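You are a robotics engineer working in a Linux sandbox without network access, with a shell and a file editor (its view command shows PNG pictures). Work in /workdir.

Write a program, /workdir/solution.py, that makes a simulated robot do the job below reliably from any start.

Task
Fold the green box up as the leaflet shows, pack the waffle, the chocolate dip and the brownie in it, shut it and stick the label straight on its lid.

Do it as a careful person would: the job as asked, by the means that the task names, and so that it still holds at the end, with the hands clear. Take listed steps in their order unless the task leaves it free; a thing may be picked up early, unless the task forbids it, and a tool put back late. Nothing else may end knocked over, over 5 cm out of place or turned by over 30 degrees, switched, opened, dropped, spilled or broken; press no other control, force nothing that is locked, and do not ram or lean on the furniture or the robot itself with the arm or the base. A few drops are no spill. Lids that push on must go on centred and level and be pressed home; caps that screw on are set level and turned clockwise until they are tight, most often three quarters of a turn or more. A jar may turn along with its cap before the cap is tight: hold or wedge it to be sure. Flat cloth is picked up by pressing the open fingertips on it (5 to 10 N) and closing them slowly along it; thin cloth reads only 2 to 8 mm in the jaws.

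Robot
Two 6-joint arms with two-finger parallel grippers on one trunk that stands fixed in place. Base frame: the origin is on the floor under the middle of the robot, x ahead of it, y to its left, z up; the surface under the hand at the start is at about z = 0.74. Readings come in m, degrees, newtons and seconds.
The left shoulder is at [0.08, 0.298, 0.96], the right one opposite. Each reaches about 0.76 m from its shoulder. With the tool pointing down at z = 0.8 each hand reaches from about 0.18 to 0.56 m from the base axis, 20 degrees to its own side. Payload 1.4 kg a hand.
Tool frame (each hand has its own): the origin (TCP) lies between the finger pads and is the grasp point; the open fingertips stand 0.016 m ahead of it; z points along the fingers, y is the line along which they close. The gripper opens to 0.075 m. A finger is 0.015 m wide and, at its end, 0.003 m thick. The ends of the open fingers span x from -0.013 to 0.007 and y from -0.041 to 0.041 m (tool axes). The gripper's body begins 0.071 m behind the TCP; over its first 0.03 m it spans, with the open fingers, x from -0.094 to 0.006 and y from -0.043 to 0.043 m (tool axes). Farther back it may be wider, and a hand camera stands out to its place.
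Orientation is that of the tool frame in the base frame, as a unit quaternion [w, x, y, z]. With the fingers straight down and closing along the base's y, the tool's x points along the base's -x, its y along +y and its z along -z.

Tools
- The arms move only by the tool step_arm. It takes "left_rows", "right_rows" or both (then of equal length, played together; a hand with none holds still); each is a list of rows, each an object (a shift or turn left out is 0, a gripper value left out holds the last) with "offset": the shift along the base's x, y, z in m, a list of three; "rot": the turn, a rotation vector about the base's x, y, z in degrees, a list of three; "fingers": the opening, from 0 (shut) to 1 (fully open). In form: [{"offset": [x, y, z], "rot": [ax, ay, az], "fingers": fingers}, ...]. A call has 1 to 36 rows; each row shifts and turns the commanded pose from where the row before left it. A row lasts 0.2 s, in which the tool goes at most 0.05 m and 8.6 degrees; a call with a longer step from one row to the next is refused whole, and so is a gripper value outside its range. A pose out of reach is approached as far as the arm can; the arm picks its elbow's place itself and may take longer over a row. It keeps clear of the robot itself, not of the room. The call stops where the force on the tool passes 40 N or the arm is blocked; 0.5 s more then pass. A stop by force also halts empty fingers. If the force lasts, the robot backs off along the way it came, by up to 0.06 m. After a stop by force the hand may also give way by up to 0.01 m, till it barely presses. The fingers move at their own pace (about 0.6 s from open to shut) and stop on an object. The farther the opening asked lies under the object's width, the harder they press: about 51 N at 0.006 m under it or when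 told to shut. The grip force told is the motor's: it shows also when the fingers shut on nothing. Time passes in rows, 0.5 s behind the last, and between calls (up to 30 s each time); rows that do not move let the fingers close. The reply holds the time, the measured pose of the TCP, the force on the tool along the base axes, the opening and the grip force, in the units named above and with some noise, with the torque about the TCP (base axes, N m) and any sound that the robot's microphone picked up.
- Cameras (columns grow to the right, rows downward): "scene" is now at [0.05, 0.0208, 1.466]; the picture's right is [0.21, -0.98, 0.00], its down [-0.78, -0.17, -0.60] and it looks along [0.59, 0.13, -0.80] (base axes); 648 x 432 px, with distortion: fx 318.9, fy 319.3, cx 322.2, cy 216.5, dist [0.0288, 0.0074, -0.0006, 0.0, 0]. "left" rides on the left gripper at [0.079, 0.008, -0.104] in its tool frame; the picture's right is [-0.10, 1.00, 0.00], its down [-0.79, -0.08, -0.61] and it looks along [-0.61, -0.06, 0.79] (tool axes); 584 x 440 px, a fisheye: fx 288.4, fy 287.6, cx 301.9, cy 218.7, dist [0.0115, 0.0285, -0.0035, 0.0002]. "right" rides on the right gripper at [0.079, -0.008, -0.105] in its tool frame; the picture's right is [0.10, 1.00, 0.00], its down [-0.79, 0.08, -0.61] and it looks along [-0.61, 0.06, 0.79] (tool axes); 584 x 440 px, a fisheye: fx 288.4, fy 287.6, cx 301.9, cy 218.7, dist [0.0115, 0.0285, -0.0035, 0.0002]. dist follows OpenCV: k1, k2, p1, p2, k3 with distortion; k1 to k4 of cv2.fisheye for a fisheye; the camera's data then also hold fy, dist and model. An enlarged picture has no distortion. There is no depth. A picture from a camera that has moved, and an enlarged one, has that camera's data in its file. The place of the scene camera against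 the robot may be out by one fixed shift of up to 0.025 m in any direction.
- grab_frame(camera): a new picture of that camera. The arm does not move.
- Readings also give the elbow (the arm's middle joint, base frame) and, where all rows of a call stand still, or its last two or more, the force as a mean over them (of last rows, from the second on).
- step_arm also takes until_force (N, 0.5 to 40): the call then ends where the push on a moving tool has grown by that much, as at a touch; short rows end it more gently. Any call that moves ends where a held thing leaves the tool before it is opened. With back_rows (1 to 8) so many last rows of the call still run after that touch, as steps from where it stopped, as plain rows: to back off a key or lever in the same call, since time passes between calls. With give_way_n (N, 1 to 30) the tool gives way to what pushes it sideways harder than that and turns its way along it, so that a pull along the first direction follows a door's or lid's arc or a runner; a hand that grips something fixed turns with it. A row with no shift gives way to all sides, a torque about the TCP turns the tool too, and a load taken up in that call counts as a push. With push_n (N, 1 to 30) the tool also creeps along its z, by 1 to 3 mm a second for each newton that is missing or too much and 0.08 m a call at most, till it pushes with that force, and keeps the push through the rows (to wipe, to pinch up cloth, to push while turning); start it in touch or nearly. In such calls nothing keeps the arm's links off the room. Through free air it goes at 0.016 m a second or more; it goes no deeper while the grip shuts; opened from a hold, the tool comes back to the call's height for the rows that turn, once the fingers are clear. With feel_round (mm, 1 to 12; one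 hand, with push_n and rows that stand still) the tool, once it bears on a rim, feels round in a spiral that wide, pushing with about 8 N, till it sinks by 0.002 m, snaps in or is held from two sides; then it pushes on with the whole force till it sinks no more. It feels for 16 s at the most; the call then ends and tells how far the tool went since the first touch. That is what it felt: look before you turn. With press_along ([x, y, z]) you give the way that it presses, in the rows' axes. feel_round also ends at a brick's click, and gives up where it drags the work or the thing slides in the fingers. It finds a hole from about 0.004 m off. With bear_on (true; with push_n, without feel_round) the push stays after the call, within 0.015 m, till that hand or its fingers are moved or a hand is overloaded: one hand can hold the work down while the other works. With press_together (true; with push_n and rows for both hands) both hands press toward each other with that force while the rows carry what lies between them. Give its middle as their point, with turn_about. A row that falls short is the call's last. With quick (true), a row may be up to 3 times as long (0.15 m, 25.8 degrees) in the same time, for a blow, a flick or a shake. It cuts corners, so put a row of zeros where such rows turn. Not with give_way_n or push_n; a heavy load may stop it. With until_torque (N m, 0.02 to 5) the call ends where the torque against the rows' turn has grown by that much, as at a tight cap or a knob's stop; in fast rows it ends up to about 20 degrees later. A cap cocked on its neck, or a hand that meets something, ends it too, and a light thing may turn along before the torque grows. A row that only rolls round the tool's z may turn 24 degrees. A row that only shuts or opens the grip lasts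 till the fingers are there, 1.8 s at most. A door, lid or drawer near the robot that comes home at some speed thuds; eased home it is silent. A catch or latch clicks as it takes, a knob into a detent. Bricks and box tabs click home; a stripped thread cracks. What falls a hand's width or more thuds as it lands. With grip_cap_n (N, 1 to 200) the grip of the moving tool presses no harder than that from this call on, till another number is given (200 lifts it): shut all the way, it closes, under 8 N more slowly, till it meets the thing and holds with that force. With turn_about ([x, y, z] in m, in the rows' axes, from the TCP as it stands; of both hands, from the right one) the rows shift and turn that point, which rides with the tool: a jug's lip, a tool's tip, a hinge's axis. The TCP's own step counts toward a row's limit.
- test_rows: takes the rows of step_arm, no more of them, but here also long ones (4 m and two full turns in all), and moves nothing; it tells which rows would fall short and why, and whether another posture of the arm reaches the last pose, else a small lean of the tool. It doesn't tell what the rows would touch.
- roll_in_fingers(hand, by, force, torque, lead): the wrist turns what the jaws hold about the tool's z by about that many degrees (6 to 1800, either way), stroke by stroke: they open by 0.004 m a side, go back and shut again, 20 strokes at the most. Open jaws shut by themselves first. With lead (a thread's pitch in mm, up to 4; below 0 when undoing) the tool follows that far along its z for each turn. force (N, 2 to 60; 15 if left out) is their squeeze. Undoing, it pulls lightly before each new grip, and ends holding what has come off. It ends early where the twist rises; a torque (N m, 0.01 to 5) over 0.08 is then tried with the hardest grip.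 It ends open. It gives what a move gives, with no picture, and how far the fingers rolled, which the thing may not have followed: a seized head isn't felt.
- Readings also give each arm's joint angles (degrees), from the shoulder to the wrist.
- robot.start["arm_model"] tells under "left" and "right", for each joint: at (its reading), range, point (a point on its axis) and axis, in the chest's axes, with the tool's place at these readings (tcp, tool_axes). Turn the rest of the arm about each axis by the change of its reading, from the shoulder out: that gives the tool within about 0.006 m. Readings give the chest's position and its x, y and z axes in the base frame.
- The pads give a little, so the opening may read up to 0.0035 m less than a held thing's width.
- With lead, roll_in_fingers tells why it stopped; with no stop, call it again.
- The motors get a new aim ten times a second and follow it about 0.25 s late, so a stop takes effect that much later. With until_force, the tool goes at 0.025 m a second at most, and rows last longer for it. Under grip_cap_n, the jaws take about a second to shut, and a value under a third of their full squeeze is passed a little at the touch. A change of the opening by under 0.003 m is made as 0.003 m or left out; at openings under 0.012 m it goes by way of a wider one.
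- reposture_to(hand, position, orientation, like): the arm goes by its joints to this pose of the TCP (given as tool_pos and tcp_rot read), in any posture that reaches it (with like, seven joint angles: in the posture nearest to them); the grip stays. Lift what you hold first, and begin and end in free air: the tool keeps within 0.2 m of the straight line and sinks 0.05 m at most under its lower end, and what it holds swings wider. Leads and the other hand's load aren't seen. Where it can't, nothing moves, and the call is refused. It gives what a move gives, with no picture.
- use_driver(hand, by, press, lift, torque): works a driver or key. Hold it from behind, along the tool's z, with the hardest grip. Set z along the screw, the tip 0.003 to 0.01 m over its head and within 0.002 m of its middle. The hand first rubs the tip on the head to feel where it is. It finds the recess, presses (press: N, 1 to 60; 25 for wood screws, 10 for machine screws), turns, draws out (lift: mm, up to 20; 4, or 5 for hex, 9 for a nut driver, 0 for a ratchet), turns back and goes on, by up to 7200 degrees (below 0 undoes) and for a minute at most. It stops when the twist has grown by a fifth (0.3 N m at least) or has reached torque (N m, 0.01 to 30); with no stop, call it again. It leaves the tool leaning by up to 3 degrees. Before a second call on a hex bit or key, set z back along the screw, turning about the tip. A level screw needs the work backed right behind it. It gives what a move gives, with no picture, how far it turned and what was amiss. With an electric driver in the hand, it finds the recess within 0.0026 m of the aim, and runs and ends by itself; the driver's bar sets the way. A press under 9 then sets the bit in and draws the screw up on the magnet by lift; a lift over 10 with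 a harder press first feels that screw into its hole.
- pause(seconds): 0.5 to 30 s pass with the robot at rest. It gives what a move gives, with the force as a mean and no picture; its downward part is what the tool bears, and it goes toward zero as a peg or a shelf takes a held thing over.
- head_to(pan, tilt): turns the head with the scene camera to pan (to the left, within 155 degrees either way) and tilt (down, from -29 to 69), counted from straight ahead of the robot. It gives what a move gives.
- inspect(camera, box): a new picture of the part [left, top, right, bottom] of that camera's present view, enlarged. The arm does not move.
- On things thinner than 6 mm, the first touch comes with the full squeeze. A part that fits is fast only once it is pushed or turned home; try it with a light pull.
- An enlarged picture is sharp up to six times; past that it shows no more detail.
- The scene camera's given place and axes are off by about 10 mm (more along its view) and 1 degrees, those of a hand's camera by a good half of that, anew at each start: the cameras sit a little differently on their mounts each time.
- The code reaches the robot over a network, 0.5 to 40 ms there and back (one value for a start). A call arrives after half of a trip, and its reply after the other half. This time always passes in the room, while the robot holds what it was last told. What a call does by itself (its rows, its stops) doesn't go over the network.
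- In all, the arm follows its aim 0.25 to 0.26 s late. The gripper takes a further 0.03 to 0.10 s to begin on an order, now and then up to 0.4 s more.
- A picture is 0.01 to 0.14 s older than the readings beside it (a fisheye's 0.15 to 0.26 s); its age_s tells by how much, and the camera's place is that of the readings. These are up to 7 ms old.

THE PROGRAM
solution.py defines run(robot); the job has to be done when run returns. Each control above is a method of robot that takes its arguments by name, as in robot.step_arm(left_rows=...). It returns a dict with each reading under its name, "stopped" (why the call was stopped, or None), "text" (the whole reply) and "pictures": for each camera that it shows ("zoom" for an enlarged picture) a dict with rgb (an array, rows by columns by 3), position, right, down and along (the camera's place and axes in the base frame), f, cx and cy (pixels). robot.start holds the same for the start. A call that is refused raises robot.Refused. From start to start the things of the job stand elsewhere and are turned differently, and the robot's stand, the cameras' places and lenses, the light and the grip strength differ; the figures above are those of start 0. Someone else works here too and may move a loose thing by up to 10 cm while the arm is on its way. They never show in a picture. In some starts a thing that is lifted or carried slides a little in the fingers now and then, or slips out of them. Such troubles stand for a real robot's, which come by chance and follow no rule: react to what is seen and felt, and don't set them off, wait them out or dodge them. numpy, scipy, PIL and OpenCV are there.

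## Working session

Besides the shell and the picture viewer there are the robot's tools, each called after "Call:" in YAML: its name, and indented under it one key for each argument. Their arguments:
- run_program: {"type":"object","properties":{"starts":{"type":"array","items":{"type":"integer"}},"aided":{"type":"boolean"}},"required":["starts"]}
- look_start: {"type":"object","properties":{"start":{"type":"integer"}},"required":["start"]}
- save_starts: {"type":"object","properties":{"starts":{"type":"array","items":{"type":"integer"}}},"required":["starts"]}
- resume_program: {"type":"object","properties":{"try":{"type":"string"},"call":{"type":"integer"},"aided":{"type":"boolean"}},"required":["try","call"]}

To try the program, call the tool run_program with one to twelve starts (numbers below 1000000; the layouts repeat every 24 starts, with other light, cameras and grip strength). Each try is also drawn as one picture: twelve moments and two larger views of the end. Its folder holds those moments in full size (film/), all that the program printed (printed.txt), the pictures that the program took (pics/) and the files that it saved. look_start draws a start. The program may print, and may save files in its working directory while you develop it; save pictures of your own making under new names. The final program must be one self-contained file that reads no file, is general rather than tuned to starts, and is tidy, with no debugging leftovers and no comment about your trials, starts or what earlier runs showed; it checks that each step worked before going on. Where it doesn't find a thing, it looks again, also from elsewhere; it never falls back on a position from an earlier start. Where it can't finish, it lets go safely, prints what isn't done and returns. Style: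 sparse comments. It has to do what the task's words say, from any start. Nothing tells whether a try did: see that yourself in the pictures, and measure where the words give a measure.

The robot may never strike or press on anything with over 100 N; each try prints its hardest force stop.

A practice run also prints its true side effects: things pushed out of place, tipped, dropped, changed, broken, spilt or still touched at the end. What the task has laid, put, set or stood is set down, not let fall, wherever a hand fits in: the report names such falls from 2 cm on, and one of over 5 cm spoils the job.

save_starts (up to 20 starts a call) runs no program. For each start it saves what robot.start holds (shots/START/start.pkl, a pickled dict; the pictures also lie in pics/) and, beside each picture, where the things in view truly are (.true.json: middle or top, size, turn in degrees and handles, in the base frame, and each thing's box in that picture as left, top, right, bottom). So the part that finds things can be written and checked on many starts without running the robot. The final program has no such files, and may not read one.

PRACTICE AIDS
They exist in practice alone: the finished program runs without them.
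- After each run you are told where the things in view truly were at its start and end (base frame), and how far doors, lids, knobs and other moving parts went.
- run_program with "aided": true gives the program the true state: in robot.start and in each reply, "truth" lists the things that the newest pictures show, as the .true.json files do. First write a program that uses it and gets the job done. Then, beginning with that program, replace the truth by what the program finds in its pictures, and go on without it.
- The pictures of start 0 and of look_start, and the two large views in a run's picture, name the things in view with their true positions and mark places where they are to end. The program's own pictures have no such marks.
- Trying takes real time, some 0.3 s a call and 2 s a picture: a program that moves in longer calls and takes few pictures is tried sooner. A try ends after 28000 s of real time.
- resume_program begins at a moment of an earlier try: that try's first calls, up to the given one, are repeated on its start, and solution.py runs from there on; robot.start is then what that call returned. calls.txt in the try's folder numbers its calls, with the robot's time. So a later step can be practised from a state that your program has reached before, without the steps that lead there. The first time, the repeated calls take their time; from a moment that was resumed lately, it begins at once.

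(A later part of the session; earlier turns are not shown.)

```bash
cd /workdir && wc -l src/*.py exp/dev.py exp/eye.py
```

```text
   147 src/00_head.py
   180 src/10_model.py
   362 src/20_arm.py
   129 src/30_calib.py
   182 src/35_see.py
   114 src/36_things.py
   184 src/50_job.py
   134 src/52_watch.py
    54 src/55_slide.py
   168 src/56_food.py
    84 src/57_layout.py
   342 src/60_fold.py
   126 src/70_lid.py
   133 src/75_label.py
   180 src/80_main.py
   105 exp/dev.py
    45 exp/eye.py
  2669 total
```

```bash
cd /workdir && cat src/52_watch.py src/80_main.py exp/dev.py exp/eye.py
```

```text
# ---------------------------------------------------------------- keeping track of things

MOVES_WITH = {"front": ["front", "fearL", "fearR"], "outerL": ["outerL topL"], "outerR": ["outerR topR"], "lid": ["lid tuck"]}


class Watcher(Cell):
    def hidden(self, view):
        """Where the arms, or food in the box, may cover the box in a scene picture."""
        centres, radii = [], []
        for arm in self.arms:
            T, P = arm.T, arm.chain.frames(arm.q)[1]
            centres += [apply(T, np.r_[HULL[:, :3], np.linspace(mm(0, 0, -135), mm(75, 0, -112), 5)]),
                        np.linspace(P[4], P[3], 3), np.linspace(P[3], P[2], 9), np.linspace(P[2], P[1], 9)]
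            radii += [HULL[:, 3] + 0.012, [0.022] * 5, [0.075] * 3, [0.06] * 18]
        mask = balls_mask(view, np.concatenate(centres), np.concatenate(radii))
        if "front" in self.locked:
            cv2.fillConvexPoly(mask, cv2.convexHull(view.project(apply(self.B, mm(*product((-92, 92), (-45, 52), (10, 66))))).astype(np.int32)), 1)
        return mask

    def sight(self, groups):
        """Fits the box to an enlarged picture of it; False if too little of it shows where it should."""
        room = apply(self.B, mm(*product((-200, 200), (-160,), (0,)), *product((-190, 190), (130,), (156,))))
        view = self.zoom(np.r_[box_points(self.B, self.angles), room], 8)
        B, angles, there, missing = Sighting(view, self.hidden(view)).fit(self.B, self.angles, groups, self.locked)
        self.trace_sight(view, groups, B, angles, there, missing)
        if there > 40 + 1.5 * missing:
            self.B, self.angles = B, angles
            return True
        return False

    def look(self, *creases):
        """Finds the box's place and shape anew, after these creases have been worked on."""
        groups = [group for name in creases for group in MOVES_WITH.get(name, [name])]
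        if self.sight(groups):
            return
        for _ in range(2):
            view, before = self.scene(), self.B
            self.B = Sighting(view, self.hidden(view)).locate(self.B, self.angles, 45, range(-60, 61, 5))
            if self.sight(groups):
                return
            self.B = before
            self.park([arm for arm in self.arms if not arm.load.any()])
        raise Trouble("the box can't be made out")

    def get_bearings(self):
        self.calibrate()
        B = self.B
        self.look()
        if gap(B, self.B)[0] < 0.006:
            self.correct_scene(B @ inv(self.B))
            self.B = B
        self.table_front = table_edge(self.wide, 0, np.arange(0.45, 0.15, -0.003), np.arange(-0.4, 0.5, 0.01))
        self.table_left = table_edge(self.wide, 1, np.arange(0.45, 0.8, 0.003), np.arange(0.4, 0.75, 0.01))
        note("table", self.table_front, self.table_left)

    def on_table(self, P):
        return (P[..., 0] > self.table_front) & (P[..., 0] < 0.9) & (P[..., 1] < self.table_left) & (P[..., 1] > -0.58)

    def views(self):
        """Scene pictures: the usual one first, then, if more are asked for, with the head turned."""
        yield self.scene()
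        try:
            for pan in (25, -25):
                self.robot.head_to(pan=pan, tilt=HEAD_TILT - 5)
                yield self.scene()
        finally:
            self.robot.head_to(pan=self.pan, tilt=HEAD_TILT)

    def survey(self):
        """Finds the box, the label on its feeder, and the food outside the box; hidden food keeps its last place."""
        def outside(P):
            return self.on_table(P) & ((distance(self.B, mm(206, 123), P) > 0.01) | ("front" not in self.locked))

        self.look()
        food, label = {}, None
        for view in self.views():
            food = {**find_food(view, outside), **food}
            label = find_label(view, self.on_table) if label is None else label
            if label is not None and {*food, *self.packed} == {*FOOD}:
                break
        self.food = {name: F for name, F in self.food.items() if name not in self.packed} | food
        self.packed -= {*food}
        self.trace_survey(view, label)
        if label is None:
            raise Trouble("the label is not to be seen on its feeder")
        self.label, self.feeder = label, label @ inv(LABEL_ON_FEEDER)

    def own_fingers(self, arm, view):
        mask = np.zeros(view.light.shape, np.uint8)
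        for s in (-1, 1):
            pixels = view.project(apply(arm.T, (FINGER + [0, arm.width / 2, 0]) * [1, s, 1]))
            cv2.fillConvexPoly(mask, cv2.convexHull(pixels.astype(np.int32)), 1)
        return cv2.dilate(mask, square(13))

    def look_closely(self, name):
        """Places this food anew, as the left hand's camera sees it; False if it isn't there."""
        view = self.hand_view(self.left)
        step, F = MARKS[name].fit(view, food_layer(view, name), self.food[name], self.own_fingers(self.left, view))
        self.trace_close(view, name, step, F)
        if step < 0.35 or gap(F, self.food[name])[0] > 0.025:
            del self.food[name]
            return False
        self.food[name] = raised(F, TABLE - F[2, 3])
        return True

    def look_at_label(self, arm):
        view = self.hand_view(arm)
        step, F = MARKS["label"].fit(view, paper_layer(view, self.label[:3, 3]), self.label, self.own_fingers(arm, view))
        self.trace_close(view, "label", step, F)
        if step < 0.33 or gap(F, self.label)[0] > 0.025:
            return False
        self.label = F
        return True

    def look_at_top(self):
        return self.zoom(apply(self.B, mm(*product((-130, 130), (-80, 80), (0, 70)))))

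    def filled(self):
        """The area of the open box's floor that shows covered."""
        view = self.look_at_top()
        pixels = view.project(apply(self.B, patch(mm(176, 76), 0.002) + mm(0, 12, 17)))
        area = 0.176 * 0.076 * np.mean(view.sample(view.greenness, pixels) < 0.08)
        self.trace_top(view, area * 1e4)
        return area

    def label_on_lid(self):
        view, mark = self.look_at_top(), MARKS["label"]
        layer = between(view.greenness, 0.2, 0.08)
        match, F = find_shape(view, layer, self.B[2, 3] + LID_TOP, mark.patches, yaw_of(self.B) + np.arange(-90, 90, 5),
                              lambda P: distance(self.B, mm(150, 80), P) < 0)
        if match > 0.45:
            self.label = mark.fit(view, layer, raised(F, CARD + LID_TOP))[1]
        self.trace_top(view, match)
        return match > 0.45
# ---------------------------------------------------------------- the whole job

class Job(Labeller):
    def until(self, step, arm, crease, low, high=360, tries=6, hold=None):
        """Repeats a step, with the other hand holding the box, till this crease is seen between these angles."""
        for self.attempt in range(tries):
            if low < self.angles[crease] < high:
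                return
            (hold or self.hold)(self.other(arm))
            self.trying(step, arm)
            self.park([arm])
            self.look(crease)
        if not low < self.angles[crease] < high:
            raise Trouble("the box's %s panel stays at %.0f degrees" % (crease, self.angles[crease]))

    def fold_left(self):
        L, R = self.arms
        self.until(self.crease_back_ear, L, "bearL", 83)
        self.until(self.lift_front_ear, L, "fearL", 12)
        self.until(self.lift_front_wall, L, "front", 15, tries=2)
        self.until(self.flatten_front_ear, L, "fearL", -90, 15)
        self.mark("wall20")
        self.until(self.overbend_front_wall, L, "front", 83)
        self.until(self.crease_front_ear, L, "fearL", 84)
        self.until(self.lift_side, L, "outerL", 22)
        self.let_go(R)
        self.park([R])

    def fold_right(self):
        R = self.right
        self.until(self.crease_back_ear, R, "bearR", 83)
        self.until(self.crease_front_ear, R, "fearR", 84)
        self.until(self.lift_side, R, "outerR", 22)
        with suppress(Trouble):
            self.until(self.right_front_wall, R, "front", 84.5, 90.5, tries=4)

    def lock_side(self, arm):
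        """Rolls a side in till both of its tabs are heard to click."""
        c = "LR"[arm.side > 0]
        for _ in range(4):
            if self.trying(self.roll_side, arm):
                if self.clicks >= 2:
                    return self.note_locked(c)
                self.release(arm, 0.04)
            self.park([arm])
            self.look("outer%s top%s inner%s" % (c, c, c))
        raise Trouble("the %s side is not locked" % arm.hand)

    def note_locked(self, c):
        self.locked |= {name + c for name in ("outer", "top", "inner", "fear", "bear")}
        if {"outerL", "outerR"} <= self.locked:
            self.locked |= {"front", "back"}
        self.angles.update(dict.fromkeys(self.locked, 90.0), rocked=False)

    def lock_sides(self):
        L, R = self.arms
        self.let_go(L)
        self.park([L])
        for _ in range(4):
            self.hold(R, (-8, 3, 0), (-0.7, 0.6, -1))
            gripping = self.trying(self.raise_back_wall, L)
            self.release(R, 0, 0.12)
            self.park([R])
            self.look("back")
            if gripping and self.trying(self.trim_back_wall, L) and self.angles["back"] > 83:
                break
            self.release(L, back=0.07)
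            self.park([L])
            self.look("back", "bearL")
        else:
            raise Trouble("the back wall is not up")
        self.mark("free")
        self.lock_side(R)
        self.release(L, 0.017, 0.07)
        self.park([L])
        self.look("outerL")
        self.mark("right")
        self.lock_side(L)
        self.release(L)
        self.release(R)
        self.park()
        self.look()

    def turn_for_packing(self):
        self.hold_side(self.left)
        self.turn_box(self.left, self.packing_place)
        self.release(self.left)
        self.park()
        self.look()

    def pack_food(self):
        for name in FOOD:
            filled = self.filled()
            for _ in range(8):
                self.survey()
                if name not in self.food:
                    break
                if gap(self.B, self.packing_place) @ np.array([1, 0.002]) > 0.04:
                    self.turn_for_packing()
                if self.packing(name, self.food[name]):
                    self.trying(self.pack, name)
                else:
                    self.trying(self.move_aside, name, apply(self.B, patch(mm(260, 200), 0.03)))
                self.park([self.left])
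            else:
                raise Trouble("the %s is not in the box" % name)
            self.packed.add(name)
            if self.filled() < filled + 0.0003:
                print("The %s is no longer outside the box, but doesn't show in it." % name)

    def fold_wing(self, arm):
        if self.angles["wing" + "LR"[arm.side > 0]] < 40:
            self.swing_wing(arm)
            self.park([arm])
            self.look("wing" + "LR"[arm.side > 0])
        self.squeeze_wing(arm)

    def fold_wings(self):
        L, R = self.arms
        self.hold_side(L)
        self.turn_box(L, self.last_place)
        self.bear({L: [0, 0, -16]})
        self.look()
        self.until(self.fold_wing, R, "wingR", 87, hold=self.hold_side)
        self.release(L)
        self.park([L])
        self.look()
        self.until(self.fold_wing, L, "wingL", 87, hold=self.hold_side)

    def shut_lid(self):
        L, R = self.arms
        for _ in range(3):
            self.hold_side(R)
            if self.trying(self.swing_tuck, L):
                self.release(R)
                if self.trying(self.clasp_lid, R):
                    break
                self.park([R])
                self.release(L, back=0.04)
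            self.park([L])
            self.look("lid")
        else:
            raise Trouble("the tuck flap is not folded in")
        self.park([L])
        self.mark("clasped")
        self.trying(self.lower_lid, R)
        self.park([R])
        self.look("lid")
        for _ in range(3 * (self.angles["lid"] > 55)):
            self.trying(self.press_lid, R)
            self.park([R])
            self.look("lid")
            if self.angles["lid"] > 88:
                return
        raise Trouble("the lid is not shut")

    def stick_label(self):
        self.park()
        for self.attempt in range(6):
            self.survey()
            plans = self.label_plans(self.B)
            if not plans:
                raise Trouble("the label is out of reach")
            arm, take, lay, pins = plans[self.attempt // 2 % len(plans)]
            note("label plan", arm.hand, take, lay, len(plans))
            if self.trying(self.peel_label, arm, take):
                self.trying(self.lay_label, arm, lay, pins)
            self.park()
            self.look()
            if self.label_on_lid():
                self.trying(self.rub_label, self.right)
                self.park()
                return
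        raise Trouble("the label is not on the lid")

    def work(self):
        for step in (self.get_bearings, self.survey, self.choose_place, self.arrange, self.fold_left, self.fold_right,
                     self.lock_sides, self.turn_for_packing, self.pack_food, self.fold_wings, self.shut_lid, self.stick_label):
            step()
            self.mark(step.__name__)
import pickle, base64, os, traceback, time, zlib
np.set_printoptions(linewidth=200, suppress=True, precision=1)
LOG = open('log.txt', 'w')
def note(*a):
    print('[%d]' % Dev.n, *[np.round(x, 2) if isinstance(x, (float, np.floating, np.ndarray)) else x for x in a], file=LOG, flush=True)
def moved(r):
    new={t['name'].replace('green box ', ''): t for t in r.get('truth',[])}
    return ' '.join('%s=%.0f'%(SHORT[k],t['now']) for k,t in new.items() if k in SHORT and k in Dev.truth and abs(t['now']-Dev.truth[k]['now'])>0.7)
class Dev:
    n = 0
    moves = []
    job = None
    truth = {}
    known = {}
    def __init__(self, robot): self.r = robot; self.start = robot.start; self.Refused = robot.Refused
    def __getattr__(self, name):
        def call(**k):
            Dev.n += 1
            r = getattr(self.r, name)(**k)
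            if r.get('stopped'): note('STOPPED', r['stopped'])
            extra = [l for l in r['text'].splitlines() if not l.startswith(('t:', 'left_', 'right_', 'chest', 'head pan', 'left joints', 'right joints', 'stops so far', 'stopped in'))]
            if name == 'step_arm' and extra: note('TEXT', *[re.sub(r' hand out of reach.*?\(row (\d+): (the arm would )?', r' r\1 ', e).replace(' degrees)', '').replace('short by ', '') for e in extra])
            if name == 'step_arm' and Dev.job is not None:
                for a in Dev.job.arms:
                    if a.hand + '_rows' in k: Dev.moves.append((a.hand, a.told.copy(), read_pose(r, a.hand), read_joints(r, a.hand), r[a.hand + '_wrist_force'], r[a.hand + '_ft_torque'], a.aim.copy(), a.way.copy(), Dev.n, a.goal.copy(), a.strain.copy(), r[a.hand + '_grip_width'], moved(r)))
            if 'truth' in r: Dev.truth = {t['name'].replace('green box ', ''): t for t in r['truth']}; Dev.known.update({k: dict(t, call=Dev.n) for k, t in Dev.truth.items()})
            return r
        return call
def ckpt(job, name):
    r = job.robot; job.robot = None; job.reply = None
    w = job.wide; keep = {k: w.__dict__.pop(k) for k in ('rgb', 'light', 'green', 'greenness', 'warmth', 'yellowness') if k in w.__dict__}
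    d = dict(job.__dict__); d['arms'] = [dict(a.__dict__, chain=a.chain.__dict__) for a in job.arms]; d.pop('left'); d.pop('right'); d['wide'] = dict(w.__dict__)
    pickle.dump((Dev.n, d), open('ck_%s.pkl' % name, 'wb')); job.robot = r; w.__dict__.update(keep)
    note('CKPT', name, 'call', Dev.n)
def restore(cls, robot, blob):
    Dev.n, d = pickle.loads(blob)
    job = cls.__new__(cls); job.__dict__.update(d); job.robot = robot; job.clicks = 0
    def mk(c, dd):
        o = c.__new__(c); o.__dict__.update(dd); return o
    job.arms = [mk(Arm, dict(dict(load=np.zeros(3), strain=np.zeros(6), contact=TIP, cargo=np.zeros((0, 3))), **dict(a, chain=mk(Chain, a['chain'])))) for a in d['arms']]; job.left, job.right = job.arms; job.wide = mk(View, d['wide'])
    return job
SHORT = {'front wall': 'F', 'back wall': 'B', 'lid': 'lid', 'tuck flap': 'tuck'}
for s_ in ('left', 'right'):
    for a_, b_ in (('front ear', 'fe'), ('back ear', 'be'), ('outer wall', 'o'), ('wall top', 't'), ('inner wall', 'i'), ('lid wing', 'w')): SHORT[s_ + ' ' + a_] = b_ + s_[0].upper()
SHOW = []
def truth_line():
    t = Dev.truth
    if 'green box' not in t: return ''
    b = t['green box']
    return 'box %s %.0f tilt %s | ' % (b['centre'], b['yaw'], b['tilt']) + ' '.join('%s=%.0f' % (SHORT[k], t[k]['now']) for k in SHORT if k in t and abs(t[k]['now'])>0.5 and (SHORT[k] in SHOW or not SHOW))
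def arm_line(job, arms=None):
    return ' '.join('%s tip %s err %s F %s w%.0f' % (a.hand[0], np.round(apply(inv(job.B) @ a.T, TIP) * 1000, 1), np.round(job.B[:3, :3].T @ (apply(a.T, TIP) - apply(a.goal, TIP)) * 1000, 1), np.round(job.B[:3, :3].T @ a.force), a.width * 1000) for a in (job.arms if arms is None else arms))
SNAPS = []
def snap(job, name, pts=None, cam=None, arms=None):
    if cam: v = job.hand_view(cam)
    else: v = job.zoom(apply(job.B, (np.array([[-200, -130, 0], [200, -130, 0], [-200, 150, 150], [200, 150, 150]]) if pts is None else np.array(pts)) / 1000))
    im = cv2.resize(v.rgb[:, :, ::-1], (648, 436)); im = (255 * (im / 255.) ** 0.7).astype(np.uint8)
    cv2.putText(im, name, (5, 20), 0, 0.7, (0, 255, 255), 2); SNAPS.append(im)
    note(name, truth_line(), arm_line(job, arms))
    return v
def sheet():
    for k in range(0, len(SNAPS), 9):
        ims = SNAPS[k:k + 9]; ims = ims + [np.zeros_like(ims[0])] * (-len(ims) % 3)
        g = np.vstack([np.hstack(ims[i:i + 3]) for i in range(0, len(ims), 3)])
        cv2.imwrite('sheet%d.jpg' % (k // 9), cv2.resize(g, None, fx=0.8, fy=0.8, interpolation=cv2.INTER_AREA))
def run(robot):
    robot = Dev(robot); cls = globals().get('Aided', Job)
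    try:
        job = restore(cls, robot, zlib.decompress(base64.b64decode(CK))) if 'CK' in globals() else cls(robot)
        Dev.job = job
        experiment(job)
    except Exception:
        note(traceback.format_exc())
    try: ckpt(job, 'end')
    except Exception: pass
    sheet(); pickle.dump(Dev.moves, open('moves.pkl', 'wb'))
def closeup(job, arm, name, point, half=22):
    v = View(job.robot.start['pictures'][arm.hand]) if False else None
    if not hasattr(job, 'fish'):
        w = job.hand_view(arm); job.fish = dict(f=w.f, c=w.c, model=w.model, dist=w.dist)
    w = View.__new__(View); w.__dict__.update(job.fish)
    p = w.project(np.array([point]), arm.mount)[0]
    r = job.robot.inspect(camera=arm.hand, box=[int(p[0] - half * 1.5), int(p[1] - half), int(p[0] + half * 1.5), int(p[1] + half)])
    im = cv2.resize(np.asarray(r['pictures']['zoom']['rgb'])[:, :, ::-1], (648, 436)); im = (255 * (im / 255.) ** 0.6).astype(np.uint8)
    cv2.putText(im, name, (5, 20), 0, 0.7, (0, 255, 255), 2); SNAPS.append(im)
NAMES = {'front wall': 'front', 'back wall': 'back', 'lid': 'lid', 'tuck flap': 'tuck'}
for s_, c_ in (('left', 'L'), ('right', 'R')):
    for a_, b_ in (('front ear', 'fear'), ('back ear', 'bear'), ('outer wall', 'outer'), ('wall top', 'top'), ('inner wall', 'inner'), ('lid wing', 'wing')): NAMES[s_ + ' ' + a_] = b_ + c_
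def true_B():
    t = Dev.truth; b = t['green box']
    P, Q = [(0, 0)], [b['centre'][:2]]
    for k, p in (('front wall', (0, -61.6)), ('back wall', (0, 61.6)), ('left outer wall', (-103.3, 0)), ('right outer wall', (103.3, 0))):
        if k in t: P.append(p); Q.append(t[k]['pivot'][:2])
    P, Q = np.array(P) / 1000, np.array(Q)
    f = least_squares(lambda x: np.r_[((P @ rz(x[2])[:2, :2].T + x[:2] - Q) * 1000).ravel(), wrap(x[2] - b['yaw'])], [*b['centre'][:2], b['yaw']]).x
    return pose([f[0], f[1], TABLE + CARD], rz(f[2]))
def tlook(j, tag='', arms=None, pic=None):
    """dev: pose and angles from the truth"""
    if pic is None: j.scene()
    else: snap(j, tag, pic, arms=arms or [])
    if not hasattr(j, 'toff'): j.toff = j.B @ inv(true_B()); note('toff', j.toff[:3, 3] * 1000)
    if 'green box' in Dev.truth: j.B = j.toff @ true_B()
    for k, n in NAMES.items():
        if k in Dev.truth: j.angles[n] = Dev.truth[k]['now']
    if pic is None: note(tag, truth_line(), arm_line(j, arms) if arms else '')
STEPS='get_bearings survey choose_place arrange fold_left fold_right lock_sides turn_for_packing pack_food fold_wings shut_lid stick_label'.split()
TALL=[[-200,-160,0],[200,-160,0],[-190,130,260],[190,130,260]]
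def things_line():
    return ' '.join('%s%s,%.0f,t%s'%(k[0],np.round(np.array(t['centre'])*1000).astype(int).tolist(),t['yaw'],t['tilt']) for k,t in Dev.truth.items() if k in ('waffle','brownie','chocolate dip','label'))
def record(j,view,tag,**more):
    Dev.k=getattr(Dev,'k',0)+1
    d=dict(tag=tag,rgb=cv2.imencode('.png',view.rgb)[1],view={k:getattr(view,k) for k in ('T','f','c','model','dist','size')},B=j.B,angles=dict(j.angles),truth=Dev.truth,known=dict(Dev.known),call=Dev.n,toff=getattr(j,'toff',np.eye(4)),arms=[(a.T,a.width,a.chain.frames(a.q)[1]) for a in j.arms],before=(j.B,dict(j.angles)),locked=set(j.locked),**more)
    pickle.dump(d,open('v%03d_%03d.pkl'%(Dev.n,Dev.k),'wb'))
def mmxy(F): return np.round(F[:2,3]*1000).astype(int).tolist()
class Aided(Job):
    def trace(j,tag='',arm=None):
        note(tag,things_line() if tag.split(' ')[0] in 'gripped set touch pulled over laid off pinned'.split() or tag=='pushed' else truth_line(),arm_line(j,[arm]) if arm else '')
    def trace_route(j,arm,n,spare,rooms):
        if n or spare<0: note('route',arm.hand,'via',n,'spare %.0f'%(spare*1000),'least %.0f'%(rooms.min()*1000))
    def mark(j,name): ckpt(j,name)
    def trace_sight(j,view,groups,B,A,there,missing):
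        err=''
        if 'green box' in Dev.truth:
            if not hasattr(j,'toff'): j.toff=j.B@inv(true_B()); note('toff',j.toff[:3,3]*1000,'%.1f'%wrap(yaw_of(j.B)-yaw_of(true_B())))
            Bt=j.toff@true_B(); e=np.r_[(B[:2,3]-Bt[:2,3])*1000,wrap(yaw_of(B)-yaw_of(Bt))]
            if np.abs(e).max()>2.2: err='ERR%s'%np.round(e).astype(int).tolist()
        T={n:Dev.truth[k]['now'] for k,n in NAMES.items() if k in Dev.truth}; S={n:SHORT[k] for k,n in NAMES.items()}
        shown=['%s=%.0f'%(S[n],A[n])+('/%.0f'%T[n] if n in T and (abs(T[n]-A[n])>3 or n in ' '.join(groups)) else '')+'!'*int(n in T and abs(T[n]-A[n])>9) for n in CREASES if n not in j.locked and (abs(A[n])>2 or abs(T.get(n,0))>9)]
        note('look',','.join(groups),mmxy(B),'%.0f'%yaw_of(B),err,*shown,'ROCKED'*bool(A.get('rocked')),'%.0f/%.0f'%(there,missing),'' if there>40+1.5*missing else 'BAD')
        record(j,view,'look',groups=groups,after=(B,A))
    def off(j,k,F):
        if k not in Dev.truth or not hasattr(j,'toff'): return ''
        t=Dev.truth[k]; G=j.toff@pose(t['centre'],rz(t['yaw']))
        return 'e%.0f/%.0f'%(1000*np.linalg.norm(G[:2,3]-F[:2,3]),wrap(2*(yaw_of(G)-yaw_of(F)))/2*(k[0]!='c'))
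    def trace_survey(j,view,label):
        note('survey',*['%s%s,%.0f %s'%(k[0],mmxy(F),yaw_of(F),j.off(k,F)) for k,F in {**j.food,**({} if label is None else {'label':label})}.items()],'packed',*[n[0] for n in j.packed])
        record(j,view,'survey')
    def trace_close(j,view,name,step,F):
        G=j.label if name=='label' else j.food[name]
        note('close',name,'%.2f'%step,np.round((F[:3,3]-G[:3,3])*1000),'%.1f'%wrap(yaw_of(F)-yaw_of(G))); record(j,view,'close '+name,guess=G)
    def trace_top(j,view,x):
        note('top %.2f'%x,things_line()); record(j,view,'top')
def experiment(j):
    j.attempt=0
    try:
        for name in STEPS[STEPS.index(globals().get('FROM','get_bearings')):STEPS.index(globals().get('TO','stick_label'))+1]:
            note('==',name); getattr(j,name)(); ckpt(j,name)
        note('DONE')
    except Trouble as e: note('TROUBLE',e,traceback.format_exc().splitlines()[-7::2][:3])
    if j.B is not None: snap(j,'end',TALL,arms=[]); note('things',things_line())
```

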